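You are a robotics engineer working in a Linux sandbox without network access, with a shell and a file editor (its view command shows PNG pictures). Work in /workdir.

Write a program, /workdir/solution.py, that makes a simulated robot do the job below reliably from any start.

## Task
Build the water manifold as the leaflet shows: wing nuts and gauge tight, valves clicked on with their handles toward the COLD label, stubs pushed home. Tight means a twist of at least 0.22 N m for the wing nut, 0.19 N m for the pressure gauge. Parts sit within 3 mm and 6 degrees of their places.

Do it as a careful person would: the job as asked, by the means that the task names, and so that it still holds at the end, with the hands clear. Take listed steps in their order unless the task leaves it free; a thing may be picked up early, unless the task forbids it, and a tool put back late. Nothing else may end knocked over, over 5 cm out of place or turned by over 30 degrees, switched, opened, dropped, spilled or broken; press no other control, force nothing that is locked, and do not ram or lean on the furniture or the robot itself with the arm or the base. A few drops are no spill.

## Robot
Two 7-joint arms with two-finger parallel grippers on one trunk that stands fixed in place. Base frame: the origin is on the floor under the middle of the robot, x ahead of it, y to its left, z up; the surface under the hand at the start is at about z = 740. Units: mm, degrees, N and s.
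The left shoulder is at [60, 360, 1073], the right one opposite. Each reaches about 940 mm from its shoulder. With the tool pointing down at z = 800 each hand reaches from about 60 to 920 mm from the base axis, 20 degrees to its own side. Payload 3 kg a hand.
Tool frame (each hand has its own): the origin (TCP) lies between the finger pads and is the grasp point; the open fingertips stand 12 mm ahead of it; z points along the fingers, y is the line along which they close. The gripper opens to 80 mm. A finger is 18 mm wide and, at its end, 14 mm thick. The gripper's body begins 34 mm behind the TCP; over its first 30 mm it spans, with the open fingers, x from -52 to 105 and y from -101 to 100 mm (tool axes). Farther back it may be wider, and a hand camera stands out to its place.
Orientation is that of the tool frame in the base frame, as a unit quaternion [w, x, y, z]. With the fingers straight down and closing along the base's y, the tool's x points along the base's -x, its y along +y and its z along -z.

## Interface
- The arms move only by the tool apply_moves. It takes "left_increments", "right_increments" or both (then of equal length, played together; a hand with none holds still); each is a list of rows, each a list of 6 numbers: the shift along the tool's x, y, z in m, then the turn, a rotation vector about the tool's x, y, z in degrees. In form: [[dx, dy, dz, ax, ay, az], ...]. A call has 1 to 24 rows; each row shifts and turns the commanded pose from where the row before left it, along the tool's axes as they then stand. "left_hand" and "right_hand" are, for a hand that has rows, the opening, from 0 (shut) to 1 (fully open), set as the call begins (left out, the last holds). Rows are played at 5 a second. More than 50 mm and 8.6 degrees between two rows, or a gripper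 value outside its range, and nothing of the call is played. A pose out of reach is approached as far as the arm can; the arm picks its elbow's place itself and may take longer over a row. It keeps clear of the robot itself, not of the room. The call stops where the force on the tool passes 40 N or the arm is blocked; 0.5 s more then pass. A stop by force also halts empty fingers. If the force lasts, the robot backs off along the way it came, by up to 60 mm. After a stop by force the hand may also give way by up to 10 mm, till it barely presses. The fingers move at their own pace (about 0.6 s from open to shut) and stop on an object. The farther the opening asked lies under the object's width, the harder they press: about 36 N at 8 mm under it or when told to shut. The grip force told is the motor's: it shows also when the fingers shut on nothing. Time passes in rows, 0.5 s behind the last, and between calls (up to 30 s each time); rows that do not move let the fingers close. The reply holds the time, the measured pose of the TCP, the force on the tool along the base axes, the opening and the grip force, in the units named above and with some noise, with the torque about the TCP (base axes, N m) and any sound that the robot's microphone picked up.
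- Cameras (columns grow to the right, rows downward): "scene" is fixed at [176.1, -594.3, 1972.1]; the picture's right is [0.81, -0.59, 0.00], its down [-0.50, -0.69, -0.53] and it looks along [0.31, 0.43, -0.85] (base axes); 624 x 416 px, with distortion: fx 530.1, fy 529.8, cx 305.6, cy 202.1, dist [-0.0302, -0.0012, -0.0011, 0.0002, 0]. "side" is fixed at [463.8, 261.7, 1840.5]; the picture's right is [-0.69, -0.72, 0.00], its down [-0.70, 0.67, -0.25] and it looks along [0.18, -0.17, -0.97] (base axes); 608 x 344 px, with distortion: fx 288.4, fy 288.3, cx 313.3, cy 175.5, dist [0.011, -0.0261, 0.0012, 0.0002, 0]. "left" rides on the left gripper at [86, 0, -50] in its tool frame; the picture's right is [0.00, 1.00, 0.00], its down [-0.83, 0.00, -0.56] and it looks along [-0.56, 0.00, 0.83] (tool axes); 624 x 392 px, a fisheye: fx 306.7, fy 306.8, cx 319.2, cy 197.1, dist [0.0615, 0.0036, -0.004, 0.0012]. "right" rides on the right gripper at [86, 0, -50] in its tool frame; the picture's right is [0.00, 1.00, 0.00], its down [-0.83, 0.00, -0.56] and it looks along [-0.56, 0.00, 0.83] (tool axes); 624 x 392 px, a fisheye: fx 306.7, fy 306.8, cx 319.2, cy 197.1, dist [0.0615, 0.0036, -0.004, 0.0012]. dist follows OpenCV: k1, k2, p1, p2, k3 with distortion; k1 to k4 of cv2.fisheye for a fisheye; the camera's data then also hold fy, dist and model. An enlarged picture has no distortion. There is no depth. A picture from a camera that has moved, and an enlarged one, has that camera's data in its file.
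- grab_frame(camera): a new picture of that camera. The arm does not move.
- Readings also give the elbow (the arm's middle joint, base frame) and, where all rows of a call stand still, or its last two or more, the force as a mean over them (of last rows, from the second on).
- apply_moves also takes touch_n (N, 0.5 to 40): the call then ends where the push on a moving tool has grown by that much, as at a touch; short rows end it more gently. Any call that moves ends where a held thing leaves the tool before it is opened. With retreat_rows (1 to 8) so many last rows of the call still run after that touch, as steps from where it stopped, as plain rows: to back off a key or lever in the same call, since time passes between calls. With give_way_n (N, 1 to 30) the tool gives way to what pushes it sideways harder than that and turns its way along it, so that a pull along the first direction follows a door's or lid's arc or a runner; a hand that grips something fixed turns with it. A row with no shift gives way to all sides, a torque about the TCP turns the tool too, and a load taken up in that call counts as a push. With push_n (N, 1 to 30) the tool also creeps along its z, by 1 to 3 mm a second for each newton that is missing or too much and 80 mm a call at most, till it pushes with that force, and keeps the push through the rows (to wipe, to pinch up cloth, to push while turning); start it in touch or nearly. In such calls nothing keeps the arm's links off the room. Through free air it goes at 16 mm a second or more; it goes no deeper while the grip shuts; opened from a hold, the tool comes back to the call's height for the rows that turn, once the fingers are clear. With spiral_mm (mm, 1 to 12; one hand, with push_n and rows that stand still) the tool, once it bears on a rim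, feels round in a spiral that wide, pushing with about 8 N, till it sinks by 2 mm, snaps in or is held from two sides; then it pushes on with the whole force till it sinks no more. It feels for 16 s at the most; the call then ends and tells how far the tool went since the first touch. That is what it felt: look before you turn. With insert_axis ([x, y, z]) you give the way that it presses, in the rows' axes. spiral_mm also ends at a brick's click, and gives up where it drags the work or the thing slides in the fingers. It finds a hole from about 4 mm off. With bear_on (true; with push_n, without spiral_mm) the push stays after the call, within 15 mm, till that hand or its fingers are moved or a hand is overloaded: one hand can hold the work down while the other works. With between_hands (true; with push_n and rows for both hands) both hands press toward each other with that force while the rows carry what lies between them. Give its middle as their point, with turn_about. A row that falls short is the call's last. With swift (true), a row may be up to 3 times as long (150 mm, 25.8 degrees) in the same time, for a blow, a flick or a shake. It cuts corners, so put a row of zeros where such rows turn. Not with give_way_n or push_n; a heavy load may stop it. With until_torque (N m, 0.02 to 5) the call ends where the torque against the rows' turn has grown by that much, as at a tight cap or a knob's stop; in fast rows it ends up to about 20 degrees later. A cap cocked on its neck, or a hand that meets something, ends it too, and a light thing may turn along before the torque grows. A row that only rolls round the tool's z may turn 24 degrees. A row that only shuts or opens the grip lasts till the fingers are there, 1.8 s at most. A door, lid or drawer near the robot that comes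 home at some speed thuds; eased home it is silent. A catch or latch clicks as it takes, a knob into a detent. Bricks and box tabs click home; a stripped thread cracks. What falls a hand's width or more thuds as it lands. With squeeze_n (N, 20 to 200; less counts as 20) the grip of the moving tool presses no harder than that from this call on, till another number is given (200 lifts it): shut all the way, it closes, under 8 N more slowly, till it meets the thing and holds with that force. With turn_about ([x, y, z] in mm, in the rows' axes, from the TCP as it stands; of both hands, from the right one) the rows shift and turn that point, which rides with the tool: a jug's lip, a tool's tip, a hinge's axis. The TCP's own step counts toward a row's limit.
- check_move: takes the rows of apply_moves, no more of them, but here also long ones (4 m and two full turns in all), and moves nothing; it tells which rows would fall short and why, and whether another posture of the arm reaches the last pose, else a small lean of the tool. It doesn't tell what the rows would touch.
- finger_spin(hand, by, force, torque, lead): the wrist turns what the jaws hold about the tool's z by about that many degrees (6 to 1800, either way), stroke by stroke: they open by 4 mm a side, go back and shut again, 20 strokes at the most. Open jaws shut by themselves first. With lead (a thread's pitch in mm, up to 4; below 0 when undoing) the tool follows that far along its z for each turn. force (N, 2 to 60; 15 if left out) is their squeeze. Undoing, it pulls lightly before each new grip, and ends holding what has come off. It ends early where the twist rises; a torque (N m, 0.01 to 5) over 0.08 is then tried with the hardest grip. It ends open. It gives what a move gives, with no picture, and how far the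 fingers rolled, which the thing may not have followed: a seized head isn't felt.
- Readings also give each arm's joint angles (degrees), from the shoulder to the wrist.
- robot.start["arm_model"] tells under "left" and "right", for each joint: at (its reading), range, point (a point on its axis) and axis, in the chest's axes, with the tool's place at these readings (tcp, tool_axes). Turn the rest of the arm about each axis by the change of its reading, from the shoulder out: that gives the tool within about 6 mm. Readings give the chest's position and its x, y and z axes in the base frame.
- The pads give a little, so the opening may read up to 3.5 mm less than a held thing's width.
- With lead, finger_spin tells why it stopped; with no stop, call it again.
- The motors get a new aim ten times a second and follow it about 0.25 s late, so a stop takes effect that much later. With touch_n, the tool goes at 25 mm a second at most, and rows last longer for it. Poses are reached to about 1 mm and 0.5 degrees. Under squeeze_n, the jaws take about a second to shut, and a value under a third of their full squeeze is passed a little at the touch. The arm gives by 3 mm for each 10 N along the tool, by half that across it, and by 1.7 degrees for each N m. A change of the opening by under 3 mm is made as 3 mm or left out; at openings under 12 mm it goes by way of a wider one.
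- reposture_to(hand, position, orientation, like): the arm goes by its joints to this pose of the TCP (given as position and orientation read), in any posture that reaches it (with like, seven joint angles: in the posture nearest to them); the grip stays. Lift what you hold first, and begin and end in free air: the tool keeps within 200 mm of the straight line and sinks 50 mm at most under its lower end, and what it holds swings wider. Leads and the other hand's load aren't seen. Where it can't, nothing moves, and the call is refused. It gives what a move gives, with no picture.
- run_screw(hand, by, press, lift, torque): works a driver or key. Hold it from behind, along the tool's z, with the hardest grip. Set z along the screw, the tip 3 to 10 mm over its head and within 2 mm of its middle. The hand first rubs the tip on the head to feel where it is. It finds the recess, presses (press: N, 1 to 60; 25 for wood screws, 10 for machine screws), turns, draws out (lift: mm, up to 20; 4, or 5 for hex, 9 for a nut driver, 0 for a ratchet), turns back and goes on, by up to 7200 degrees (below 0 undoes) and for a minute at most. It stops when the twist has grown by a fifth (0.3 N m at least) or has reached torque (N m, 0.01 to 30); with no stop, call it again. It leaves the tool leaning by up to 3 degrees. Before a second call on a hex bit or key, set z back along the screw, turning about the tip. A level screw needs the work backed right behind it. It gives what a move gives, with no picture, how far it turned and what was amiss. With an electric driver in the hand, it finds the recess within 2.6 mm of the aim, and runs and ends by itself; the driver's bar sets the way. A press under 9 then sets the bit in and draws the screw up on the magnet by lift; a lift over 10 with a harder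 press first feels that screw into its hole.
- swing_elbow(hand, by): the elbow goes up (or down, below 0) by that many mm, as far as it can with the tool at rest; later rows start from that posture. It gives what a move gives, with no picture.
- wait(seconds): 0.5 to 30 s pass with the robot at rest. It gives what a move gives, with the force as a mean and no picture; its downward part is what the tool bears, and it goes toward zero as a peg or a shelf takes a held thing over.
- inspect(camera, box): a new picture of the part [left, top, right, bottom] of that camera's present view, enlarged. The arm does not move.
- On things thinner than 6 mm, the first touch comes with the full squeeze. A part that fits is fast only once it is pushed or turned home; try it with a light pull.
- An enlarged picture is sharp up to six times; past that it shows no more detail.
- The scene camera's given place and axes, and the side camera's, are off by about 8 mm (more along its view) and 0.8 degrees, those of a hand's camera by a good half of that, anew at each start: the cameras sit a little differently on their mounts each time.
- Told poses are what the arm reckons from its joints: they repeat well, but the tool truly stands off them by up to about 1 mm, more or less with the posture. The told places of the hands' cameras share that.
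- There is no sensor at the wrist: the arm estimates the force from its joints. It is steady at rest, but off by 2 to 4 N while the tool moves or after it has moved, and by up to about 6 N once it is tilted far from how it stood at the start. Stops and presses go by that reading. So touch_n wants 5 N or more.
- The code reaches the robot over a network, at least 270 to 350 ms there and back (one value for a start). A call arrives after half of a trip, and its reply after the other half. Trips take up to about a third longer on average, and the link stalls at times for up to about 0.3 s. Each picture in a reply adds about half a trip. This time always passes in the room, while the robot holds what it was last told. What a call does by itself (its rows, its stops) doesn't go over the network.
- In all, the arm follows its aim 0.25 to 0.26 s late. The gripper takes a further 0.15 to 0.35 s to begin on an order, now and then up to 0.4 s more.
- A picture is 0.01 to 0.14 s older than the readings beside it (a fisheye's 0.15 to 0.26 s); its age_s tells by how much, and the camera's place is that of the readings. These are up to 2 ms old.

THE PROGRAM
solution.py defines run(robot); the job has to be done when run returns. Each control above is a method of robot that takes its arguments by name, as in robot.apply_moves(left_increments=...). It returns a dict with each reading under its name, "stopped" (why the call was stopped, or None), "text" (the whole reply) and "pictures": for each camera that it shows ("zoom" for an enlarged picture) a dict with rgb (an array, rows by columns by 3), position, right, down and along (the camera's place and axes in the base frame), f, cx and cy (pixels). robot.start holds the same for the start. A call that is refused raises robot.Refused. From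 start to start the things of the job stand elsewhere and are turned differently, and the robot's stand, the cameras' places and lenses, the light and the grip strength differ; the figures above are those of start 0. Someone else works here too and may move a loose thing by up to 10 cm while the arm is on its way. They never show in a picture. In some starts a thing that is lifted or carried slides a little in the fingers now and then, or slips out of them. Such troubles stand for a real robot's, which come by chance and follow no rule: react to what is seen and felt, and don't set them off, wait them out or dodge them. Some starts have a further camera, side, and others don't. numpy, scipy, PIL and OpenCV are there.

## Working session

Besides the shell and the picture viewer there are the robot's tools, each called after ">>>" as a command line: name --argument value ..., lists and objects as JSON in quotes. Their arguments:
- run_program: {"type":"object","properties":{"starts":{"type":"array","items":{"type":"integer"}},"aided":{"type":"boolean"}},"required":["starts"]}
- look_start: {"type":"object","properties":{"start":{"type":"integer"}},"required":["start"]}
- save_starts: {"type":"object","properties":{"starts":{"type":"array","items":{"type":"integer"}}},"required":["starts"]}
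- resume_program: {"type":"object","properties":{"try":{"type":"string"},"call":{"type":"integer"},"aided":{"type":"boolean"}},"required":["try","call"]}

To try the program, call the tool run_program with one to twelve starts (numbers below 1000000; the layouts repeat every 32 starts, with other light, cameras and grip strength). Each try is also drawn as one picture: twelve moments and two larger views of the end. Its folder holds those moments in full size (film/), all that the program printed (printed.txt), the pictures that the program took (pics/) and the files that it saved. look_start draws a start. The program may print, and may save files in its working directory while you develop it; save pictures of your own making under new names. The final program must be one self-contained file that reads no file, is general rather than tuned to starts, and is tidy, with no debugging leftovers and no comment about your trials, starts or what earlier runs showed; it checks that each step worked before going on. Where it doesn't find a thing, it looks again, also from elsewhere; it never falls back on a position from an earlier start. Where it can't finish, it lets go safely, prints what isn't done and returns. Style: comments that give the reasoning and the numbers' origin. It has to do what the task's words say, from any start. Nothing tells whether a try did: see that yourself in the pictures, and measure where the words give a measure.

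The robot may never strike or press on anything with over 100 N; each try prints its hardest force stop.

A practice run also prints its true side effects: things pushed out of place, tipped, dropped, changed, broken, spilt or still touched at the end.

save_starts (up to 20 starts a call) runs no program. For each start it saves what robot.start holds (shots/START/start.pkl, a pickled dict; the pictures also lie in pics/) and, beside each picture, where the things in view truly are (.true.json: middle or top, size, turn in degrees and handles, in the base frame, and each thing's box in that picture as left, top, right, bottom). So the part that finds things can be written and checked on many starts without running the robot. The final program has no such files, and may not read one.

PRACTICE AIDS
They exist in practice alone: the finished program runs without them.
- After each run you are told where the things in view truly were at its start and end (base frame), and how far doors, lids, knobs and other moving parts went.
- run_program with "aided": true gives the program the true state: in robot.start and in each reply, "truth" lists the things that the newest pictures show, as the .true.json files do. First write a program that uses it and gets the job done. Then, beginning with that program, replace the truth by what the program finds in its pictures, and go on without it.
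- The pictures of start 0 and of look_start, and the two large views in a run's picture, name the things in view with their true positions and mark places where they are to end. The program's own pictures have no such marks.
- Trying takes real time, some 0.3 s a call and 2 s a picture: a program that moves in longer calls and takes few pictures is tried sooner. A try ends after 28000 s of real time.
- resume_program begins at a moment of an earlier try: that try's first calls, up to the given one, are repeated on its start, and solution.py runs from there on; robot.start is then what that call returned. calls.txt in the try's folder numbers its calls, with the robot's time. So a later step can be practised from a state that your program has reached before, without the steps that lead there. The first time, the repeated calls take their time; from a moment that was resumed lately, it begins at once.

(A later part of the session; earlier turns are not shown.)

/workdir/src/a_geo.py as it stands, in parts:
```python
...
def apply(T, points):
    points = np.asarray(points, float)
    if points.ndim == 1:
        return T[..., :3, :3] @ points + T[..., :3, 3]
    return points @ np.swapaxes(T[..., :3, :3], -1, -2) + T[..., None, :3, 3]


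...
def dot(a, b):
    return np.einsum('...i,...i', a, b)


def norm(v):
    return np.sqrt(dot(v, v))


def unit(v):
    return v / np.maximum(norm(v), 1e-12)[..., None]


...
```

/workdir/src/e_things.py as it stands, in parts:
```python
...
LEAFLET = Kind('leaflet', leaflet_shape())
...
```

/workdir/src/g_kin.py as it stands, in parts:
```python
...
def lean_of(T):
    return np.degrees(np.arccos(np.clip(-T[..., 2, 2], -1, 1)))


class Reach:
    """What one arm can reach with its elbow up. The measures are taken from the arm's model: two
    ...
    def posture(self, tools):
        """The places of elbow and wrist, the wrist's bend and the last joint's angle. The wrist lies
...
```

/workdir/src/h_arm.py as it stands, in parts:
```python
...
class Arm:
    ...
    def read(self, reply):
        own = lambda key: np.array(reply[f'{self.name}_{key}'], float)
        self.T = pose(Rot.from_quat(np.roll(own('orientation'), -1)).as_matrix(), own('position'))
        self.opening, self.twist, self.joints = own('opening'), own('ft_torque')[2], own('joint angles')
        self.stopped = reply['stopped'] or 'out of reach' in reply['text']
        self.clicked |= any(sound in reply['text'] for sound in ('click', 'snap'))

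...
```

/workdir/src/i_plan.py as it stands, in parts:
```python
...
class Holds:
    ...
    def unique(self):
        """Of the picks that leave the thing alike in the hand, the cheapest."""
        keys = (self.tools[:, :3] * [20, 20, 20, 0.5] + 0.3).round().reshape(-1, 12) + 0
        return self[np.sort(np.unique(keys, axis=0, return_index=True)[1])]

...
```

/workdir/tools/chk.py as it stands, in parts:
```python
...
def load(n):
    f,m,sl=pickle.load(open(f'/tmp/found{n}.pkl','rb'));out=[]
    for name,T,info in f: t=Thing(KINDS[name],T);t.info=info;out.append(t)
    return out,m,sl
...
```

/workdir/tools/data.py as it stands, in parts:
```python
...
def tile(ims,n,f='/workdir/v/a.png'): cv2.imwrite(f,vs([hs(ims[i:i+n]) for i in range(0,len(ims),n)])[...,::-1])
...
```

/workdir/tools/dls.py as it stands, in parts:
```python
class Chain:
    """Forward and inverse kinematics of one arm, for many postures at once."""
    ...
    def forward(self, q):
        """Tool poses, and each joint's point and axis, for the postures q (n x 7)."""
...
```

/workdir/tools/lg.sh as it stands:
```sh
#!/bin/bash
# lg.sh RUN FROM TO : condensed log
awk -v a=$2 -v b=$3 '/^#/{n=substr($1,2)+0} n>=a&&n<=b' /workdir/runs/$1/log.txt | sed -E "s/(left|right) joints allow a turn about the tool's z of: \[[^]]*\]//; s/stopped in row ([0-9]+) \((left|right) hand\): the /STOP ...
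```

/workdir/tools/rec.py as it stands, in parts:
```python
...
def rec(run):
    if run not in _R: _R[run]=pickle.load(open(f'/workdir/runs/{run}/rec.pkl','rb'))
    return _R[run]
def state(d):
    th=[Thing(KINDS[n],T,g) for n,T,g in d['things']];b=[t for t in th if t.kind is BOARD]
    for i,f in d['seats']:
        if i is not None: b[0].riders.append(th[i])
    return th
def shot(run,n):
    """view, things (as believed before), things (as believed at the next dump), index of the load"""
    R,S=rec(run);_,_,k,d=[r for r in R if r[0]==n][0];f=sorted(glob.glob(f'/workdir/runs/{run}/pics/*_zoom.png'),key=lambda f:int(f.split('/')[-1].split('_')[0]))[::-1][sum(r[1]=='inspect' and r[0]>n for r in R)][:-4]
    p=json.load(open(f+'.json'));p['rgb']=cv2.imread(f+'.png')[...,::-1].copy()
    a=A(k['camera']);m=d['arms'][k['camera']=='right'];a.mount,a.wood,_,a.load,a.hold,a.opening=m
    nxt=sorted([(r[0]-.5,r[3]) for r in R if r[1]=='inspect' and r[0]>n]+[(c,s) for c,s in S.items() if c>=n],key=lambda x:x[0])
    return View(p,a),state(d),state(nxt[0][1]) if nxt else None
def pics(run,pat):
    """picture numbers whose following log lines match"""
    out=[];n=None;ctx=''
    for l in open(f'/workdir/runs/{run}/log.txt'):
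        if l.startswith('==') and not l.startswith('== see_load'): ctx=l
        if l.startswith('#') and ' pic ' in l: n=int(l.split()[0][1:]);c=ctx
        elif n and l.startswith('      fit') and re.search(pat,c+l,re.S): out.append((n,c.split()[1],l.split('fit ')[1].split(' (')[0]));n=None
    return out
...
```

View /workdir/v/a.png

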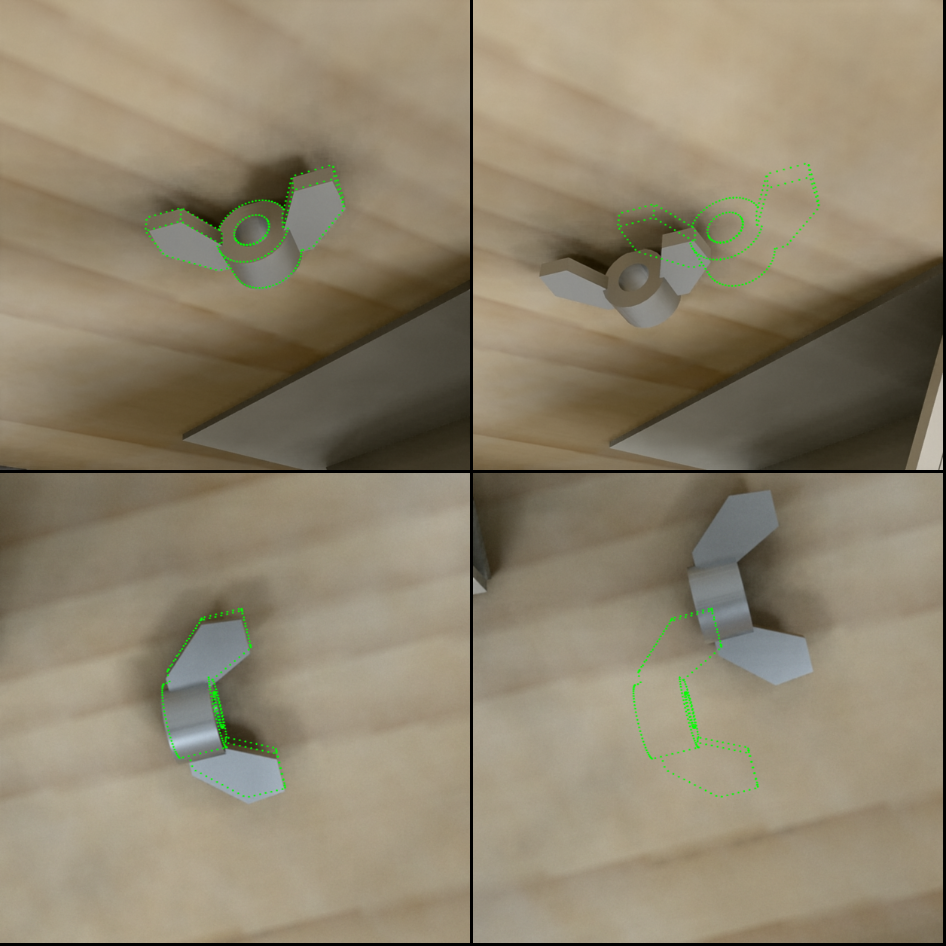

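```bash
cd /workdir; tools/lg.sh 031_start84 335 381 | cut -c1-190;  tools/lg.sh 031_start84 404 411 | grep -v tilt | cut -c1-190; grep -A12 "== drag" runs/031_start74/log.txt | cut -c1-220 | head -30
```

```text
#335 t 763.0 r n1 d0 a0 hand: 0.75 p [ 532.3 -102.4 835.5] F [-1.3 0 -0.5] Mz -0.16 o 60.0 
#336 t 764.9 r n5 d47 a0 p [ 532.3 -102.4 881.7] F [-0.5 1.7 -1.2] Mz -0.05 o 60.0 
 fit board (6, 3) q 0.51 e 0.73 [ 1.5 -0.6 0 0 0.3 -0.1]
 fit gauge (5, 2) q 0.60 [-0.9 0.4 -0.6 0.1 1.1 -1.5]
== pick @337 t 765 left red valve at [662.9 325.2 751.2] lean 42/50 to [719.5 46 740.2] bench cost 14.0
#338 cpu 2.8 t 772.1 r n15 d503 a9 p [ 419.7 -561.2 1050.2] F [-1 1.7 -0.5] Mz -0.09 o 60.0 
#339 t 773.7 reposture_tor n1 d0 a0 position: [420.0, -560.0, 1050.0], orientation: [0.0, 0.0, 1.0, 0.0], like: [-10, -23, -18, 145, -8, 58, -23] p [ 420.4 -559.5 1049.9] F [-2.4 0.6 0.7] Mz
#340 t 777.5 l n14 d435 a45 hand: 1.0 p [689.7 322 829.4] F [0.9 1 1.3] Mz 0.23 o 79.7 
== see_loose @340 t 778 left 
 fit red valve (10, 5) q 0.67 [ 0.4 -0.3 0.7 -2.8 0.7 0.2]
 fit red valve (6, 3) q 0.48 [ 0.4 -0.1 0.1 3.1 -2.4 0.7]
 fit red valve (6, 3) q 0.60 [ 0.1 0.4 -2.1 -14 -3.6 0.5]
 fit red valve (6, 3) q 0.49 [ 0.2 -0.6 -0.6 -7.2 -1.6 0.3]
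 fit red valve (6, 3) q 0.19 [ 0.1 -0.8 -0.3 8.6 -0.2 -0.4]
 fit red valve (6, 3) q 0.25 [ 0.2 0.4 -0.5 3.9 -0.8 -0.2]
 fit red valve (6, 3) q 0.18 [ 0 1.1 1.6 -21.5 -2.3 1 ]
 fit red valve (6, 3) q 0.65 [ 0.1 0 0.5 -0.1 0 -0.1]
 fit red valve (6, 3) q 0.65 [ 0.6 -0.3 0.5 -0.1 0 0.1]
#342 t 783.4 l n7 d74 a0 touch_n: 8, hand: 0.42 p [691.1 321.3 757.6] F [-1.2 -2.3 1.3] Mz 0.10 o 34.3 
#343 t 784.9 l n1 d0 a0 hand: 0.0 p [691.2 321.4 757.6] F [-1.1 -2.2 1.1] Mz 0.08 o 23.3 
== set_down @343 t 785 left red valve at [663.4 324.9 751.8] lean 42/50 to [719.5 46 740.2] bench cost 13.1
#344 t 789.5 l n19 d351 a120 p [719.5 50.6 871.4] F [2.1 1.1 0.2] Mz -0.18 o 23.3 
 fit red valve (3, 2) q 0.66 [ 0.1 -0.5 -0.5 -0.6 0.8 -0.7]
 fit red valve (6, 3) q 0.66 [ 0.1 -0.5 -0.5 -0.6 0.7 -0.7]
#346 t 794.8 l n7 d79 a1 touch_n: 8 p [719.2 50 795.6] F [ 0.2 -1.8 4.7] Mz 0.27 o 23.3 
#347 t 796.4 l n1 d0 a0 hand: 0.42 p [719.3 50 795.6] F [ 0.9 -1.9 1.8] Mz 0.26 o 34.3 
#348 t 798.3 l n5 d70 a0 p [718.9 50.1 864.6] F [ 0.9 -1.5 1.5] Mz -0.06 o 34.3 
== pick @348 t 798 right red valve at [725.7 44.4 768.3] lean 15/15 to [472.2 39.4 792.1] hot valve 1 cost 3.7
#349 t 803.2 l n18 d619 a95 p [ 418.1 560 1046.3] F [0.8 0.5 1.4] Mz 0.03 o 34.3 
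#350 t 805.5 reposture_tol n1 d0 a0 position: [420.0, 560.0, 1050.0], orientation: [0.0, 0.0, 1.0, 0.0], like: [-10, -23, -18, 145, -8, 58, -23] p [ 419.8 559.9 1049.4] F [0.6 0 1.3] Mz 0.13
#351 t 811.2 r n24 d718 a155 hand: 1.0 p [720.5 44.5 836.8] F [-3 1.2 -0.7] Mz -0.24 o 79.9 
== see_loose @351 t 811 right 
 fit red valve (10, 5) q 0.55 [-2.3 -1.5 0.2 0.5 0.2 -1.3]
 fit red valve (6, 3) q 0.48 [ 2 -0.4 4.3 1 1 2.1]
 fit red valve (6, 3) q 0.16 [ 0.3 -0.3 0.1 0 -0.1 -3.3]
 fit red valve (6, 3) q 0.18 [-0.1 -0.1 0 -0.1 0 -1.3]
 fit red valve (6, 3) q 0.17 [-0.3 -0.1 0.1 0 -0.1 3.9]
 fit red valve (6, 3) q 0.16 [ 0.3 -0.2 0.1 0 -0.1 2.5]
 fit red valve (6, 3) q 0.34 [ 0 -0.1 0 0.1 -0.1 1.3]
 fit red valve (6, 3) q 0.55 [0 0.3 0.1 0.2 0.2 3.8]
 fit red valve (6, 3) q 0.55 [-2.3 -1.1 0 0.2 0.1 2.6]
#353 t 817.0 r n8 d51 a20 touch_n: 8, hand: 0.42 p [718.7 43.1 788 ] F [-0.4 0.5 1.8] Mz -0.09 o 33.6 
#354 t 818.4 r n1 d0 a0 hand: 0.0 p [718.7 43 788.1] F [-0.5 0.5 1.4] Mz -0.06 o 23.8 
== insert @354 t 818 right red valve at [723.5 43.3 768.4] lean 5/5 to [472.2 39.4 792.1] hot valve 1 cost 1.9
#355 t 823.1 r n19 d325 a116 p [473.3 39.6 879.4] F [-1.9 0.2 -0.7] Mz 0.03 o 23.8 
 fit red valve (3, 2) q 0.44 [ 0.2 0.5 0.2 0.2 -0.1 1.2]
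 fit red valve (6, 3) q 0.47 [ 0.7 1.3 -2.1 0.1 -0.1 1.6]
 fit board (6, 3) q 0.51 e 0.72 [-0.9 -0.3 -0.3 -0.2 0.4 0 ]
#357 t 826.3 r n3 d21 a1 touch_n: 8 p [471.2 38.3 860.2] F [-1 0.6 0.4] Mz 0.01 o 23.8 
 fit red valve (3, 2) q 0.44 [-0.4 0.2 0.1 -0.2 -0.2 -3.8]
 fit red valve (6, 3) q 0.47 [ 0.4 0.5 -2 0.2 -0.4 1.4]
 fit board (3,) q 0.48 e 0.74 [ 0.5 -0.2 0.4 -0.1 0.2 -0.1]
 fit hot manifold (2,) q 0.58 [-0.1 -0.1 0.3 0 0 0 ]
#359 t 830.4 r n13 d24 a4 touch_n: 8 p [471.8 38 845.7] F [-0.6 -0.4 -1.3] Mz -0.09 o 23.8 STOP12 force
== push @359 t 830 right 
#360 t 832.4 r n6 d10 a0 touch_n: 13.0 p [472.3 38.4 845.2] F [ 0.3 0.5 -0.9] Mz -0.03 o 23.8 STOP6 force
#361 t 835.0 r n11 d21 a0 touch_n: 26 p [472.8 39.1 840.4] F [-0.8 3 -2 ] Mz -0.04 o 23.8 heard: snap STOP9 force
#362 t 836.3 r n1 d0 a0 hand: 0.42 p [472.4 38.4 840.2] F [-1.6 0.6 -1 ] Mz -0.07 o 33.6 
#363 t 838.2 r n5 d47 a0 p [471.8 38.2 886.6] F [-1.5 1.2 -1.4] Mz -0.12 o 33.6 
 fit board (6, 3) q 0.47 e 0.68 [0 0.9 -0.7 0 0.3 0.1]
 fit red valve (5, 2) q 0.51 [ 0.6 0.5 1.1 -1.2 0.9 -0.6]
== pick @364 t 838 left red valve at [392.5 349.6 751.3] lean 18/18 to [737.9 110.3 753.9] bench cost 12.5
#365 cpu 4.4 t 847.7 r n19 d633 a59 p [ 420.4 -560.7 1050.8] F [-1.6 1 -0.2] Mz -0.12 o 33.6 
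#366 t 850.8 l n11 d312 a38 hand: 1.0 p [378 365.2 829.5] F [-0.3 -0.5 0.3] Mz 0.10 o 79.9 
== see_loose @366 t 851 left 
 fit red valve (10, 5) q 0.57 [ 1.6 -1.6 -1.1 -0.6 -1.9 0.3]
 fit red valve (6, 3) q 0.39 [-0.2 0.3 0.1 -0.7 2 -0.7]
 fit red valve (6, 3) q 0.43 [-0.1 -0.3 -0.9 8.1 -5.3 0.6]
 fit red valve (6, 3) q 0.42 [0 0.1 0 0.8 -0.4 0 ]
 fit red valve (6, 3) q 0.16 [-0.3 -0.4 0 4.4 -2.8 0.3]
 fit red valve (6, 3) q 0.23 [-0.3 -0.4 -0.3 -4.9 3.3 -0.5]
 fit red valve (6, 3) q 0.14 [-0.2 -0.1 0.5 4.5 -2.8 0.3]
 fit red valve (6, 3) q 0.53 [-0.1 0.1 -0.5 0.1 0 0 ]
 fit red valve (6, 3) q 0.53 [ 1.5 -1.5 -0.5 0.1 0 0.3]
#368 t 857.3 l n7 d74 a5 touch_n: 8, hand: 0.42 p [380.8 362.5 758.2] F [ 0.4 -1.4 2.5] Mz 0.19 o 33.8 
#369 t 858.8 l n1 d0 a0 hand: 0.0 p [380.8 362.6 758 ] F [ 1.2 -1.2 1.2] Mz 0.21 o 23.5 
== set_down @369 t 859 left red valve at [394 348.1 750.8] lean 13/13 to [737.9 110.3 753.9] bench cost 12.4
#370 t 862.7 l n15 d475 a33 p [690.4 108.7 834.7] F [ 0.3 -0.5 -0.2] Mz 0.19 o 23.5 
 fit red valve (3, 2) q 0.40 [ 1.3 0.3 0.8 1 2.3 -0.2]
 fit red valve (6, 3) q 0.35 [ 1.7 0.5 0.5 -3.5 2.9 0.4]
 fit red valve (10, 5) q 0.25 [ 3.8 -0.2 -3.1 -3.9 -0.8 -1 ]
 fit red valve (10, 5) q 0.28 [ 3.8 0.2 4.3 3.7 -12.1 -1.5]
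 fit red valve (10, 5) q 0.41 [-0.3 0.2 -5.6 -2.6 21.9 -0.7]
#372 t 868.2 l n7 d81 a2 touch_n: 8 p [689.5 109.4 758.2] F [ 2.2 -1.6 5.6] Mz 0.13 o 23.5 
#373 t 869.8 l n1 d0 a0 hand: 0.42 p [689.5 109.5 758.1] F [ 2.5 -1.5 0.7] Mz 0.12 o 34.3 
#374 t 871.8 l n5 d74 a0 p [688.8 109.5 828.8] F [ 0.9 -0.8 1.6] Mz 0.17 o 34.3 
== pick @374 t 872 right red valve at [711.1 104.4 751.2] lean 42/50 to [744.8 42.2 740.2] bench cost 11.4
#375 t 877.4 l n16 d569 a18 p [ 420.7 559.3 1049.3] F [ 1.1 -0.6 2 ] Mz 0.01 o 34.3 
#376 t 883.1 r n24 d680 a166 hand: 1.0 p [655.2 35.2 850.1] F [-1.5 -0.9 0.5] Mz -0.28 o 79.9 
#377 t 884.8 r n4 d85 a16 hand: 1.0 p [683.8 109.2 829.5] F [ 0.5 -0.8 -0.4] Mz -0.26 o 79.9 
== see_loose @377 t 885 right 
 fit red valve (10, 5) q 0.62 [-3.5 -0.4 -0.7 1.9 0.8 0.3]
 fit red valve (6, 3) q 0.44 [-0.3 0.2 0.3 -3 2.5 0.5]
 fit red valve (6, 3) q 0.53 [0 -0.4 -1.2 10.5 0.5 0.2]
 fit red valve (6, 3) q 0.48 [ 0 2.3 -0.6 24 0.1 0.6]
 fit red valve (6, 3) q 0.18 [ 0 1.2 -0.2 -12.6 0.1 -0.3]
 fit red valve (6, 3) q 0.47 [ 0 -3.6 -1.5 -39.6 -0.2 -1 ]
 fit red valve (6, 3) q 0.16 [0 -0.5 1.1 12.9 0.3 0.3]
 fit red valve (6, 3) q 0.61 [ 0.1 0 -0.7 0.1 0 0 ]
 fit red valve (6, 3) q 0.61 [-3.4 -0.3 -0.7 0.1 0 0.2]
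#379 t 890.7 r n7 d76 a0 touch_n: 8, hand: 0.42 p [685.1 111.1 774.4] F [-2 0.6 -0.4] Mz -0.41 o 34.3 the right forearm leant on something, up to 47 N hardest press of base, trunk or arm so 
!! SETBACK the fingers met something at the red valve
== free_hand @379 t 891 left
#380 t 892.7 l n1 d0 a0 hand: 0.55 p [ 419.7 559.6 1049.3] F [ 0.1 -1.2 -0.2] Mz 0.20 o 44.4 the right forearm leant on something, up to 6 N hardest press of base, trunk or arm so far: 47 N
#381 t 894.0 l n2 d0 a0 p [ 419.8 559.6 1049.4] F [ 0.2 -1.2 -0.3] Mz 0.21 o 44.4 the right forearm leant on something, up to 6 N hardest press of base, trunk or arm so far: 47 N
== free_hand @381 t 894 right
#404 t 938.3 r n9 d222 a60 hand: 1.0 p [ 461.1 -139.2 1078.2] F [-0.8 0.3 -0.7] Mz 0.01 o 79.9 hardest press of base, trunk or arm so far: 47 N
#406 t 942.3 r n13 d428 a69 hand: 1.0 p [ 761.2 -444.2 1080.9] F [-2.5 0.4 -1.2] Mz 0.01 o 79.9 hardest press of base, trunk or arm so far: 47 N
 missing [] mounts [array([ 1.9, -4.9, 0.6, 0 , -0.1, 0.7]), array([-0.8, 1.7, -0.7, -0.5, -0.3, -0.3])]
== pick @407 t 942 right red valve at [708.7 104.5 751.1] lean 42/50 to [744.8 42.2 740.2] bench cost 13.4
#408 cpu 15.7 t 963.1 r n18 d625 a59 hand: 1.0 p [682.3 109.3 830.8] F [-0.4 0.2 0 ] Mz -0.33 o 79.9 hardest press of base, trunk or arm so far: 47 N
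== see_loose @408 t 963 right 
 fit red valve (10, 5) q 0.63 [-1.3 -0.5 -0.6 2.1 0.6 0.1]
 fit red valve (6, 3) q 0.45 [-0.3 0.2 0.3 -3.3 2.4 0.6]
 fit red valve (6, 3) q 0.55 [0 -0.4 -1.2 11 0.2 0.2]
 fit red valve (6, 3) q 0.47 [ 0 3.6 -0.6 37 0.1 1 ]
 fit red valve (6, 3) q 0.18 [ 0 1.6 -0.3 -16.7 -0.1 -0.4]
 fit red valve (6, 3) q 0.48 [ 0.1 -3.3 -1.4 -36.3 -0.3 -1 ]
 fit red valve (6, 3) q 0.17 [0 -0.6 1.2 14 0.1 0.4]
 fit red valve (6, 3) q 0.60 [ 0 0 -0.7 0.1 0 0 ]
 fit red valve (6, 3) q 0.60 [-1.3 -0.5 -0.7 0.1 0 0 ]
#410 t 968.8 r n7 d76 a0 touch_n: 8, hand: 0.42 p [684.4 112.6 784 ] F [-1.5 -0.9 -0.8] Mz -0.24 o 34.1 the right forearm leant on something, up to 45 N hardest press of base, trunk or arm s
!! SETBACK the fingers met something at the red valve
== free_hand @410 t 969 left
#411 t 970.1 l n2 d0 a0 p [ 420.2 559.9 1049.9] F [ 2 -2.2 0.3] Mz 0.13 o 79.9 the right forearm leant on something, up to 8 N hardest press of base, trunk or arm so far: 47 N
== free_hand @411 t 970 right
== drag @84 t 217 right   
#85 cpu 1.1 t 220.6 r n7 d215 a42 {'hand': 1.0} p [463.7 -39.3 828.4] F [ 1.3 -0.3  1.6] Mz 0.02 o 79.5 q [36, 20, 5, 134, -58, 30, -57] right joints allow a turn about the tool's z of: [260.0, -150.0]
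== see_loose @85 t 221 right 
#86 cpu 0.0 pic right [168, 72, 477, 382]
      fit strap (10, 5) q 0.75 e 0.00 [-3.5  2.  -4.6  0.8 11.8 -0. ]
      fit strap (6, 3) q 0.61 e 0.00 [ 2.5 -2.6  0.6 -0.   0.1  0. ]
      fit strap (6, 3) q 0.61 e 0.00 [-1.  -0.6  0.6 -0.   0.1 -0. ]
#87 cpu 0.2 t 226.2 r n10 d62 a0 {'touch_n': 5, 'hand': 0.0} p [462.7 -40.5 771.2] F [ 2.  -0.9  1.9] Mz 0.12 o 0.0 q [37, 29, 2, 130, -65, 27, -50] right joints allow a turn about the tool's z of: [260.0, -160.0] stoppe
#88 cpu 0.0 t 228.0 r n5 d30 a0 {'push_n': 5, 'insert_axis': [-0.42, -0.0, 0.91]} p [459.  -11.9 770.7] F [ 1.5 -3.7  8. ] Mz -0.01 o 0.0 q [39, 30, 4, 127, -62, 29, -50] right joints allow a turn about the tool's z of: 
#89 cpu 0.0 t 229.8 r n5 d59 a0  p [457.6 -10.6 827.8] F [ 2.4 -0.1  1. ] Mz -0.15 o 0.0 q [36, 22, 8, 131, -55, 33, -58] right joints allow a turn about the tool's z of: [260.0, -150.0]
#90 cpu 0.0 t 231.6 r n1 d0 a0 {'hand': 1.0} p [457.6 -10.6 827.7] F [ 2.4 -0.2  1.1] Mz -0.14 o 79.6 q [36, 22, 8, 131, -55, 33, -58] right joints allow a turn about the tool's z of: [260.0, -150.0]
== see_loose @90 t 232 right 
#91 cpu 0.0 pic right [165, 72, 476, 383]
--
== drag @496 t 1185 left   
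#497 cpu 3.1 t 1192.3 r n17 d580 a28  p [ 419.6 -558.9 1050.6] F [2.1 0.5 2.1] Mz 0.02 o 33.5 q [-7, -24, -21, 145, -10, 58, -21] right joints allow a turn about the tool's z of: [150.0, -230.0]
#498 cpu 0.0 t 1196.4 l n16 d312 a122 {'hand': 1.0} p [504.4 375.8 828.5] F [-1.1  0.1 -0.1] Mz 0.25 o 80.0 q [17, 18, -24, 135, 36, 50, -156] left joints allow a turn about the tool's z of: [50.0, -290.0]
== see_loose @498 t 1196 left 
#499 cpu 0.0 pic left [189, 37, 447, 295]
      fit blue valve (10, 5) q 0.63 e 0.00 [ 1.1  1.4 -0.2 -1.9  2.3 -0.2]
      fit blue valve (6, 3) q 0.50 e 0.00 [ 0.1  0.1  0.4 -0.9  0.5  0.3]
      fit blue valve (6, 3) q 0.17 e 0.00 [-0.1 -0.1  0.1  1.  -1.2 -0.1]
      fit blue valve (6, 3) q 0.20 e 0.00 [-0.2 -0.2 -0.4 -3.3  4.2 -0. ]
      fit blue valve (6, 3) q 0.15 e 0.00 [ 0.1  0.1  0.1 -0.8  1.1 -0.1]
      fit blue valve (6, 3) q 0.47 e 0.00 [ 0.7  0.6 -0.1  5.5 -6.9 -0.2]
      fit blue valve (6, 3) q 0.43 e 0.00 [ 0.1  0.1 -0.7  4.6 -5.7 -0.2]
      fit blue valve (6, 3) q 0.38 e 0.00 [ 0.   0.1  0.7 -0.4 -0.3 -0. ]
```

```bash
cd /workdir; grep -E "^#(377|379|408|410|438|440|470|500) " runs/031_start84/log.txt | cut -c1-600; cat runs/031_start84/printed.txt | tail -8; cat tools/dls.py | head -40
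```

```text
#377 cpu 0.0 t 884.8 r n4 d85 a16 {'hand': 1.0} p [683.8 109.2 829.5] F [ 0.5 -0.8 -0.4] Mz -0.26 o 79.9 q [40, 51, -4, 85, -68, 24, -82] right joints allow a turn about the tool's z of: [280.0, -130.0]
#379 cpu 0.6 t 890.7 r n7 d76 a0 {'touch_n': 8, 'hand': 0.42} p [685.1 111.1 774.4] F [-2.   0.6 -0.4] Mz -0.41 o 34.3 q [42, 58, -6, 80, -72, 21, -76] right joints allow a turn about the tool's z of: [270.0, -130.0] the right forearm leant on something, up to 47 N hardest press of base, trunk or arm so far: 47 N stopped in row 6 (right hand): the arm was blocked (forearm on something outside); the commanded pose is now the measured one
#408 cpu 15.7 t 963.1 r n18 d625 a59 {'hand': 1.0} p [682.3 109.3 830.8] F [-0.4  0.2  0. ] Mz -0.33 o 79.9 q [46, 51, -11, 86, -61, 20, -85] right joints allow a turn about the tool's z of: [280.0, -130.0] hardest press of base, trunk or arm so far: 47 N
#410 cpu 0.6 t 968.8 r n7 d76 a0 {'touch_n': 8, 'hand': 0.42} p [684.4 112.6 784. ] F [-1.5 -0.9 -0.8] Mz -0.24 o 34.1 q [47, 58, -13, 82, -63, 18, -79] right joints allow a turn about the tool's z of: [280.0, -130.0] the right forearm leant on something, up to 45 N hardest press of base, trunk or arm so far: 47 N stopped in row 4 (right hand): the arm was blocked (forearm on something outside); the commanded pose is now the measured one
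#438 cpu 10.6 t 1031.7 r n21 d737 a90 {'hand': 1.0} p [681.5 108.3 827.6] F [-0.1 -1.6 -0.2] Mz -0.29 o 79.9 q [39, 51, -2, 85, -70, 25, -82] right joints allow a turn about the tool's z of: [280.0, -130.0] hardest press of base, trunk or arm so far: 47 N
#440 cpu 0.6 t 1037.6 r n7 d72 a0 {'touch_n': 8, 'hand': 0.42} p [685.1 110.7 772.9] F [-0.5 -0.6 -0.7] Mz -0.33 o 34.3 q [41, 58, -5, 80, -74, 22, -74] right joints allow a turn about the tool's z of: [270.0, -130.0] the right forearm leant on something, up to 46 N hardest press of base, trunk or arm so far: 47 N stopped in row 6 (right hand): the arm was blocked (forearm on something outside); the commanded pose is now the measured one
#470 cpu 0.6 t 1113.8 r n7 d74 a0 {'touch_n': 8, 'hand': 0.42} p [681.4 112.  806.9] F [-1.7 -0.3 -0.9] Mz -0.29 o 34.3 q [60, 58, -29, 87, -39, 11, -93] right joints allow a turn about the tool's z of: [280.0, -130.0] the right forearm leant on something, up to 43 N hardest press of base, trunk or arm so far: 47 N stopped in row 4 (right hand): the arm was blocked (forearm on something outside); the commanded pose is now the measured one
#500 cpu 0.6 t 1186.9 r n7 d76 a0 {'touch_n': 8, 'hand': 0.42} p [685.3 110.3 772.7] F [-0.9 -0.6 -0.6] Mz -0.32 o 34.3 q [40, 58, -4, 80, -74, 22, -75] right joints allow a turn about the tool's z of: [270.0, -130.0] the right forearm leant on something, up to 46 N hardest press of base, trunk or arm so far: 47 N stopped in row 6 (right hand): the arm was blocked (forearm on something outside); the commanded pose is now the measured one
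at call 379 t 891 Setback: the fingers met something at the red valve
at call 410 t 969 Setback: the fingers met something at the red valve
at call 440 t 1038 Setback: the fingers met something at the red valve
at call 470 t 1114 Setback: the fingers met something at the red valve
at call 500 t 1187 ABORT the fingers met something at the red valve
end t 1187 calls 500 setbacks 5 done 8/17
class Chain:
    """Forward and inverse kinematics of one arm, for many postures at once."""

    def __init__(self, start, hand):
        model = start['arm_model'][hand]
        chest = pose(np.array(start['chest axes'], float).T, start['chest position'])
        self.side = 1 if hand == 'left' else -1
        self.at = np.radians(model['at'])
        self.lo, self.hi = np.radians(model['range']).T
        self.point = apply(chest, np.array(model['point'], float))
        self.axis = unit(np.array(model['axis'], float) @ chest[:3, :3].T)
        axes = Rot.from_matrix(np.array(model['tool_axes'], float).T).as_matrix()
        self.tool = chest @ pose(axes, model['tcp'])
        self.cross = np.array([np.cross(np.eye(3), a) for a in self.axis])

    def forward(self, q):
        """Tool poses, and each joint's point and axis, for the postures q (n x 7)."""
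        R, p = np.tile(np.eye(3), (len(q), 1, 1)), np.zeros((len(q), 3))
        points, axes = [], []
        for k, cross in enumerate(self.cross):
            points.append(p + R @ self.point[k])
            axes.append(R @ self.axis[k])
            a = (q[:, k] - self.at[k])[:, None, None]
            R = R @ (np.eye(3) + np.sin(a) * cross + (1 - np.cos(a)) * (cross @ cross))
            p = points[-1] - R @ self.point[k]
        return pose(R, p) @ self.tool, np.stack(points, 1), np.stack(axes, 1)

    def stretch(self, tools):
        """How far the wrist is from the shoulder, 719 mm at most. It sits 207 mm behind the TCP
        and 88 mm to the side."""
        x, y, z = np.moveaxis(apply(inv(tools), self.point[0]), -1, 0)
        return np.hypot(np.hypot(x, y) - 88, z + 207)

    def spans(self, tools):
        """Whether the elbow has play both ways at these poses, and where the hand comes from above."""
        low, high = self.stretch(tools), self.stretch(shift(z=110) @ tools)
        return (np.minimum(low, high) > 290) & (low < 712) & (high < 715)

    def middle_roll(self, points):
        """The tool's roll at which, with the elbow up, the last joint is about in mid-range."""
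```

View /workdir/runs/031_start84/film.png

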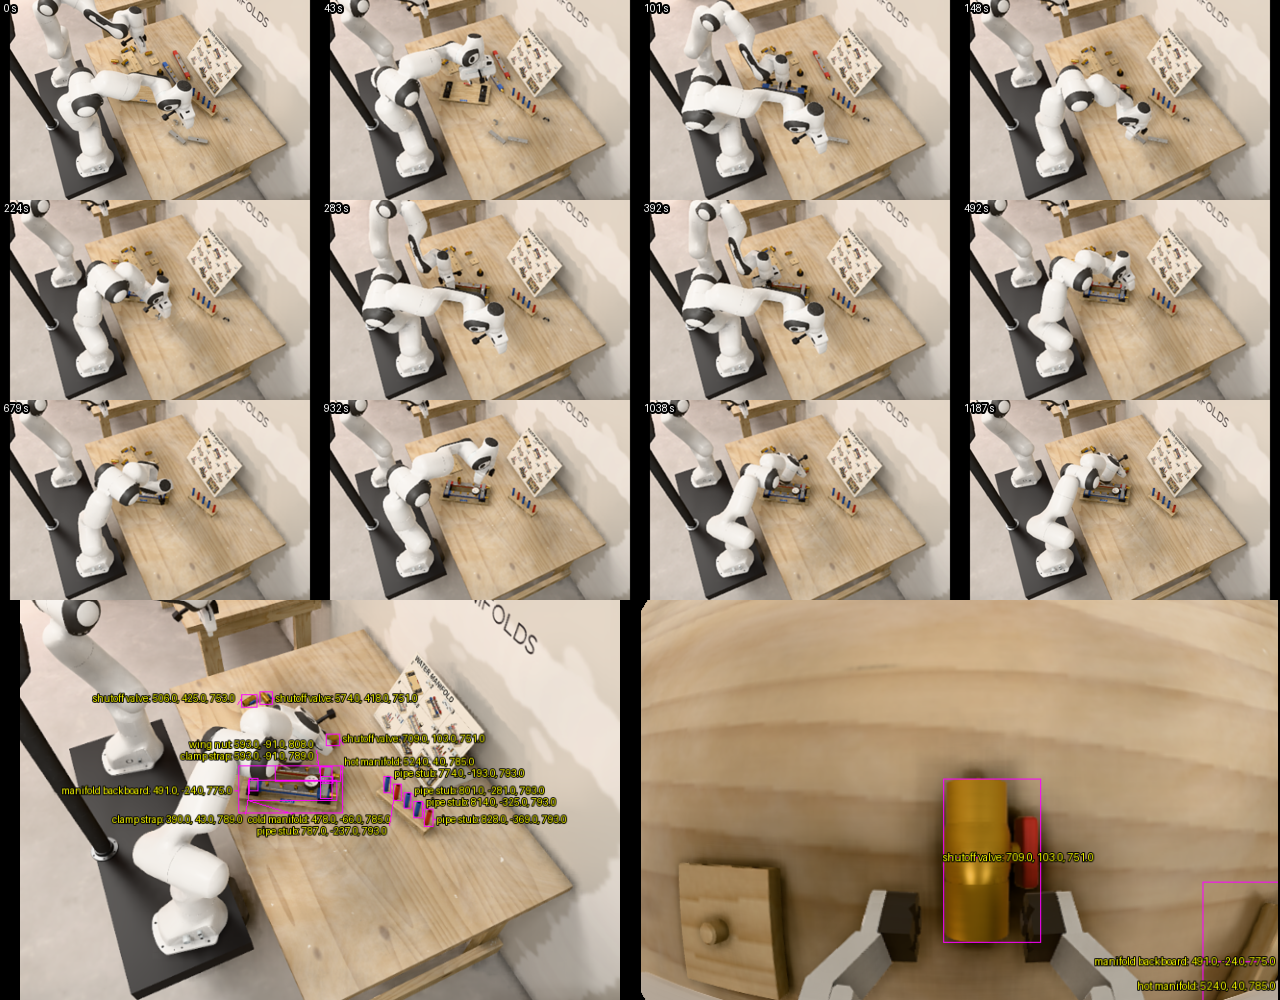

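```bash
cd /workdir
cat > /tmp/b1.py <<'E'
exec(open('/workdir/tools/rec.py').read())
rows=[]
for run in ['031_start72','031_start74','031_start84','031_start93']:
    st=pickle.load(open(f'/workdir/runs/{run}/start.pkl','rb'));R,S=rec(run)
    for h in('left','right'):
        ch=Chain(st,h);re_=Reach(st,h)
        rs=[r for r in R if r[1]=='apply_moves' and h+'_increments' in r[2]]
        q=np.radians([r[3][h+'_joint angles'] for r in rs]);T,P,Ax=ch.forward(q)
        el,wr,bend,last=re_.posture(T)
        z=T[:,:3,2];root=T[:,:3,3]-207*z
        # true wrist centre: on axes 5 and 6
        W=P[:,5]+Ax[:,5]*dot(root-P[:,5],Ax[:,5])[:,None]
        out=unit(root-W);outm=unit(root-wr)
        d=np.degrees(np.arctan2(dot(np.cross(outm,out),z),dot(outm,out)))
        print(run,h,'axis6.(out x z)',np.unique(dot(Ax[:,5],np.cross(out,z)).round(1)),'beside',norm(root-W).mean().round(1))
        for i,r in enumerate(rs): rows.append((h=='left',r[0],lean_of(T[i]),bend[i],np.degrees(q[i,5]),np.degrees(q[i,2]),d[i],T[i,2,3],norm(wr[i]-re_.shoulder),norm(wr[i]-W[i])))
        if run.endswith('84') and h=='right':
            for i,r in enumerate(rs):
                if r[0] in(379,410,440,470,500):
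                    th=state(S[max(c for c in S if c<=r[0])]);pts=np.vstack([apply(t.T,t.shape.skin) for t in th if t.kind is not LEAFLET])
                    f=unit(W[i]-P[i,3]);f=Ax[i,4]*np.sign(Ax[i,4]@f);b=np.cross(out[i],z[i]);L=np.c_[(pts-W[i])@np.cross(b,f),(pts-W[i])@b,(pts-W[i])@f]
                    k=np.argmin(norm(L-[0,80,0]));k2=np.argmin(norm(L-[0,80,-100]))
                    print(r[0],'W',W[i],'b',b,'d',d[i].round(),'nearest',L[k],norm(L[k]-[0,80,0]).round(),L[k2],norm(L[k2]-[0,80,-100]).round())
rows=np.array(rows,float);np.save('/tmp/rows.npy',rows)
for left in(1,0):
  for lo,hi in((0,15),(15,25),(25,35),(35,50),(50,70),(70,180)):
    m=(rows[:,0]==left)&(rows[:,3]>=lo)&(rows[:,3]<hi)&(rows[:,7]<950)
    if m.any(): print(left,lo,hi,m.sum(),np.percentile(rows[m,6],[0,5,50,95,100]),'q3',np.percentile(rows[m,5],[0,50,100]))
E
python3 /tmp/b1.py 2>&1 | grep -v Warn
```

```text
031_start72 left axis6.(out x z) [1.] beside 88.0
031_start72 right axis6.(out x z) [1.] beside 88.0
031_start74 left axis6.(out x z) [1.] beside 88.0
031_start74 right axis6.(out x z) [1.] beside 88.0
031_start84 left axis6.(out x z) [1.] beside 88.0
031_start84 right axis6.(out x z) [1.] beside 88.0
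379 W [560.24  23.68 940.01] b [-0.71 -0.25 -0.66] d 1.0 nearest [-29.68 116.98  23.65] 53.0 [-30.48 122.84  18.48] 130.0
410 W [555.68  23.04 945.68] b [-0.72 -0.18 -0.67] d 4.0 nearest [-22.68 119.57  27.46] 53.0 [-22.82 125.4   22.19] 132.0
440 W [561.16  23.04 938.91] b [-0.7  -0.26 -0.66] d 1.0 nearest [-32.99 115.59  22.96] 54.0 [-33.94 121.49  17.86] 129.0
470 W [537.79  21.47 954.31] b [-0.73  0.06 -0.68] d 16.0 nearest [  4.2  115.63  36.49] 51.0 [ -4.19 129.73  25.3 ] 135.0
500 W [561.62  22.32 938.6 ] b [-0.71 -0.25 -0.66] d 1.0 nearest [-31.93 116.23  23.95] 54.0 [-32.82 122.15  18.85] 130.0
031_start93 left axis6.(out x z) [1.] beside 88.1
031_start93 right axis6.(out x z) [1.] beside 88.0
1 0 15 2 [-37.98 -37.97 -37.87 -37.77 -37.76] q3 [-30.3 -30.3 -30.3]
1 15 25 90 [-8.95 -3.42 15.09 24.94 26.95] q3 [-51.9   25.25  39.8 ]
1 25 35 34 [-25.73 -12.79   6.3   22.82  23.97] q3 [-47.3   16.15  41.7 ]
1 35 50 88 [-12.21  -5.38   2.91  19.64  20.33] q3 [-44.     6.15  49.5 ]
1 50 70 32 [-2.11  0.24  2.98 42.23 42.65] q3 [-4.1  12.15 70.5 ]
1 70 180 10 [-4.83 -4.82 -1.27  3.62  3.62] q3 [-15.9  -4.1   9.7]
0 15 25 106 [-26.94 -26.29  -6.99   4.48  16.47] q3 [-29.3   13.45  50.3 ]
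0 25 35 285 [-19.48 -16.19  -2.22  18.12  18.77] q3 [-29.1   4.   36.9]
0 35 50 264 [-17.1   -7.97  -0.23  14.82  15.37] q3 [-28.1    0.75  36.4 ]
0 50 70 80 [-33.7  -17.4   -1.35   5.79   9.97] q3 [-30.1   3.5  63. ]
0 70 180 26 [-31.58 -31.19  -3.92   0.94   0.95] q3 [-3.2 10.4 62.6]
```

```bash
cd /workdir; python3 -c "
import cv2,numpy as np
a=cv2.imread('start0/pics/000_scene.png');b=cv2.imread('start0/pics/000_side.png')
import glob
fs=sorted(glob.glob('runs/031_start74/film/*'));print(fs)
ims=[cv2.resize(cv2.imread(f),(624,416)) for f in fs[:12]]
cv2.imwrite('v/a.png',np.vstack([np.hstack(ims[i:i+2]) for i in (2,8,10)]))"
```

```text
['runs/031_start74/film/00_0s.png', 'runs/031_start74/film/01_42s.png', 'runs/031_start74/film/02_119s.png', 'runs/031_start74/film/03_174s.png', 'runs/031_start74/film/04_261s.png', 'runs/031_start74/film/05_367s.png', 'runs/031_start74/film/06_505s.png', 'runs/031_start74/film/07_698s.png', 'runs/031_start74/film/08_960s.png', 'runs/031_start74/film/09_1128s.png', 'runs/031_start74/film/10_1325s.png', 'runs/031_start74/film/11_1525s.png']
```

View /workdir/v/a.png

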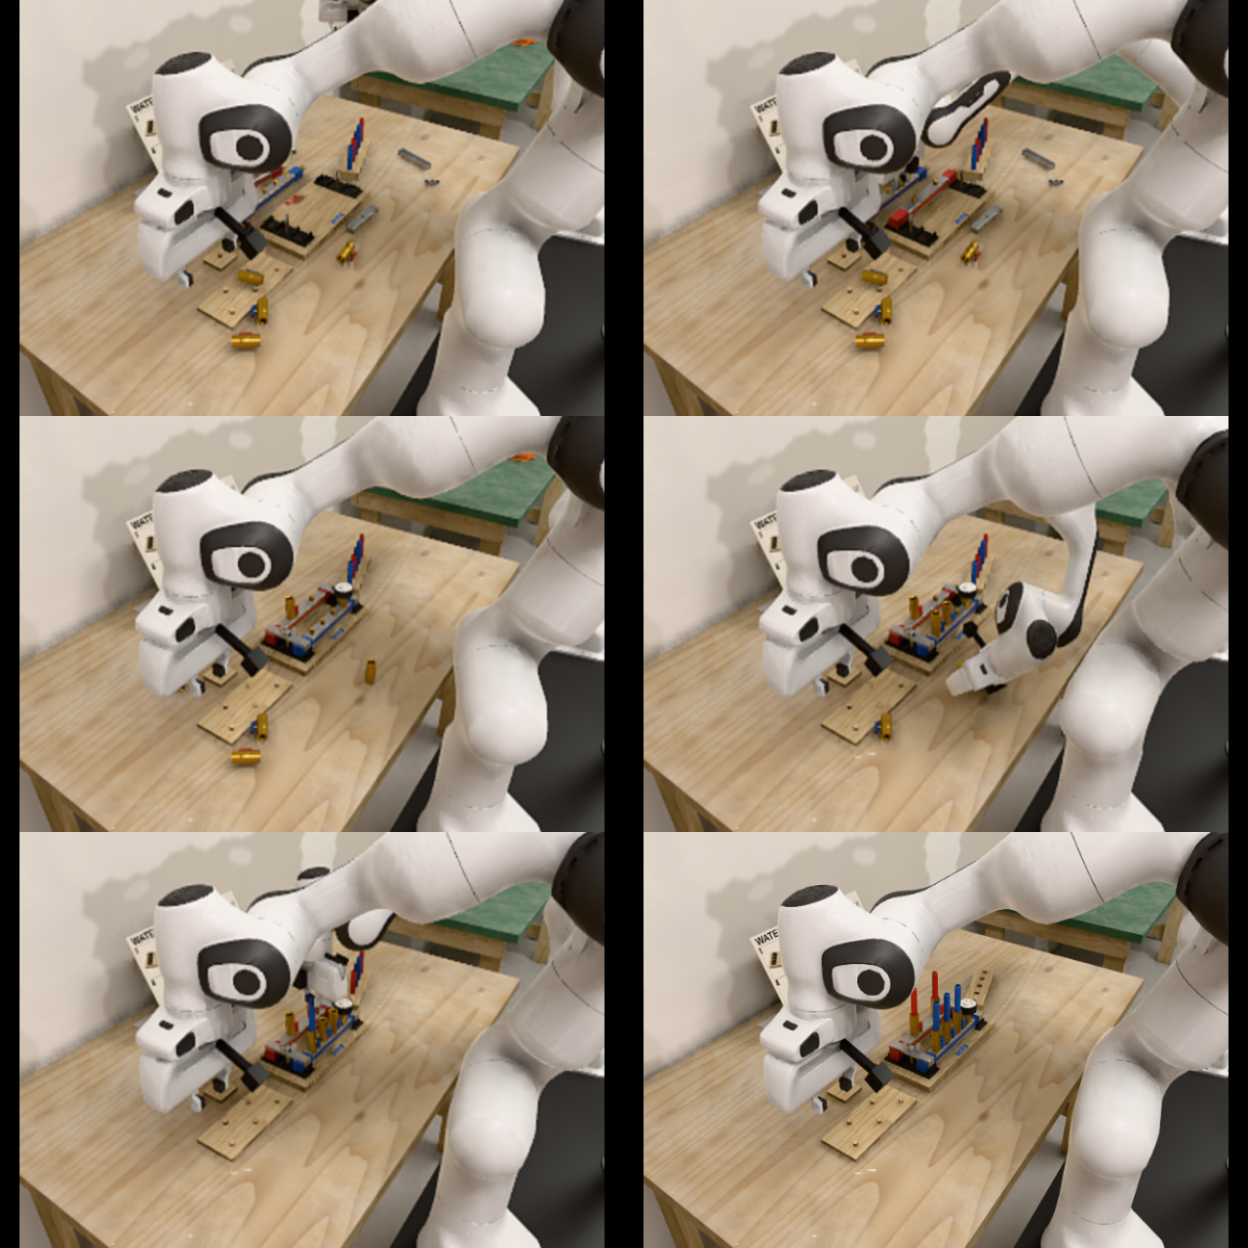

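```bash
cd /workdir
tools/lg.sh 031_start74 540 556 | cut -c1-200; cat > /tmp/v1.py <<'E'
exec(open('/workdir/tools/rec.py').read())
ns=pics('031_start74','stub');print(ns)
ims=[]
for n in [x[0] for x in ns[:6]]:
    v,b,a=shot('031_start74',n);ims.append(cv2.resize(v.rgb,(460,460)))
tile(ims,3)
E
python3 /tmp/v1.py; ls v | head -50
```

```text
#540 t 1304.7 r n5 d47 a0 p [557.6 -26.9 887.1] F [ 0.3 -0.8 0.7] Mz -0.05 o 33.5 
 fit board (6, 3) q 0.39 e 0.58 [-0.4 0.1 1.5 -0.5 0 0 ]
 fit blue valve (5, 2) q 0.50 [ 0.6 0.1 -0.4 0.7 0.1 -1.4]
== pick @541 t 1305 right blue stub at [ 617.2 -221.9 793.6] lean 0/0 to [557 74 828.9] cold stub 1 cost 1.0
#542 cpu 1.2 t 1308.6 r n7 d205 a13 hand: 1.0 p [ 617 -221.9 875.8] F [0.5 1.1 1.3] Mz 0.01 o 80.0 
== see_loose @542 t 1309 right 
 fit blue stub (10, 5) q 0.63 [ -0.8 1 1.7 1.3 -0.7 -17.3]
 fit blue stub (6, 3) q 0.61 [ 0.1 0.1 0.7 0 -0.1 4 ]
 fit blue stub (6, 3) q 0.64 [-0.7 1.3 0.6 0 -0.1 16.6]
#544 t 1313.5 r n6 d46 a2 touch_n: 8, hand: 0.32 p [ 617.1 -220.4 831.2] F [-0.1 0.4 1.9] Mz 0.09 o 25.7 
#545 t 1314.9 r n1 d0 a0 hand: 0.0 p [ 617 -220.4 831.1] F [-0.2 0.4 1.9] Mz 0.08 o 15.2 
== insert @545 t 1315 right blue stub at [ 616.5 -220.6 793.8] lean 0/0 to [557 74 828.9] cold stub 1 cost 0.6
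#546 t 1318.5 r n14 d412 a20 p [557.9 74.8 958.2] F [ 1 -1 0.5] Mz 0.02 o 15.2 
 fit blue stub (3, 2) q 0.62 [-0.6 -0.4 0.2 -0.3 -0.4 2.2]
 fit blue stub (6, 3) q 0.64 [-0.6 -0.6 0.4 -0.2 -0.4 3.4]
 fit board (6, 3) q 0.43 e 0.56 [0.5 0.2 0.7 0.1 0.2 0.3]
#548 t 1321.8 r n3 d22 a1 touch_n: 8 p [558.5 73.3 937.5] F [ 1 -1.2 1.5] Mz -0.06 o 15.2 
 fit blue stub (3, 2) q 0.69 [0 0 -0.2 -0.3 0.1 0 ]
 fit blue stub (6, 3) q 0.69 [ 0 0.2 -0.4 -0.5 0.1 -0.6]
 fit board (3,) q 0.34 e 0.57 [0.3 0 0.2 0.4 0.1 0.1]
 fit blue valve (2,) q 0.45 [-0.3 -0.1 0.2 0.2 -0.2 -0.4]
#550 t 1325.5 r n16 d31 a1 touch_n: 8 p [558.2 73.3 928.3] F [ 0.4 -0.9 0.4] Mz -0.01 o 15.2 STOP9 force
#551 t 1328.8 r n1 d0 a0 push_n: 12, spiral_mm: 4, insert_axis: [0.02, -0.01, 1.0] p [559.6 73.8 911.2] F [ 0.1 -1 1.6] Mz 0.02 o 15.2 the right tool went since the first touch: [1.0, 0.6, -17.0] stop
== push @551 t 1329 right 
#552 t 1330.7 r n6 d10 a0 touch_n: 13.0 p [559.8 74 911.2] F [ 0 -0.9 2.3] Mz 0.04 o 15.2 STOP6 force
#553 t 1333.4 r n11 d21 a0 touch_n: 26 p [560.9 74.9 911 ] F [0.3 0.8 2.4] Mz 0.05 o 15.2 STOP10 force
PULL TEST
#554 t 1334.8 r n3 d0 a0 p [560.4 74.7 911 ] F [1.2 0.8 3.7] Mz 0.02 o 15.2 
#555 t 1338.2 r n13 d25 a0 touch_n: 36 p [560.3 74 935.2] F [ 0.5 -0.1 0 ] Mz -0.04 o 15.2 
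#556 t 1339.6 r n3 d0 a0 p [560.3 74 935 ] F [ 0.5 -0.1 0 ] Mz -0.04 o 15.2 
[(543, 'see_loose', 'blue stub'), (547, 'line_up', 'blue stub'), (549, 'line_up', 'blue stub'), (562, 'see_seated', 'board'), (564, 'see_loose', 'red stub'), (568, 'line_up', 'red stub'), (570, 'line_up', 'red stub'), (582, 'see_seated', 'board'), (584, 'see_loose', 'blue stub'), (588, 'line_up', 'blue stub'), (590, 'line_up', 'blue stub'), (597, 'see_seated', 'board'), (599, 'see_loose', 'blue stub'), (603, 'line_up', 'blue stub'), (605, 'line_up', 'blue stub'), (611, 'see_seated', 'board'), (613, 'see_loose', 'red stub'), (617, 'line_up', 'red stub'), (619, 'line_up', 'red stub'), (626, 'see_seated', 'board'), (628, 'see_seated', 'board'), (634, 'see_seated', 'board')]
a.png
b.png
cal2.pkl
m1.png
m2.png
mount0.pkl
mount2.pkl
```

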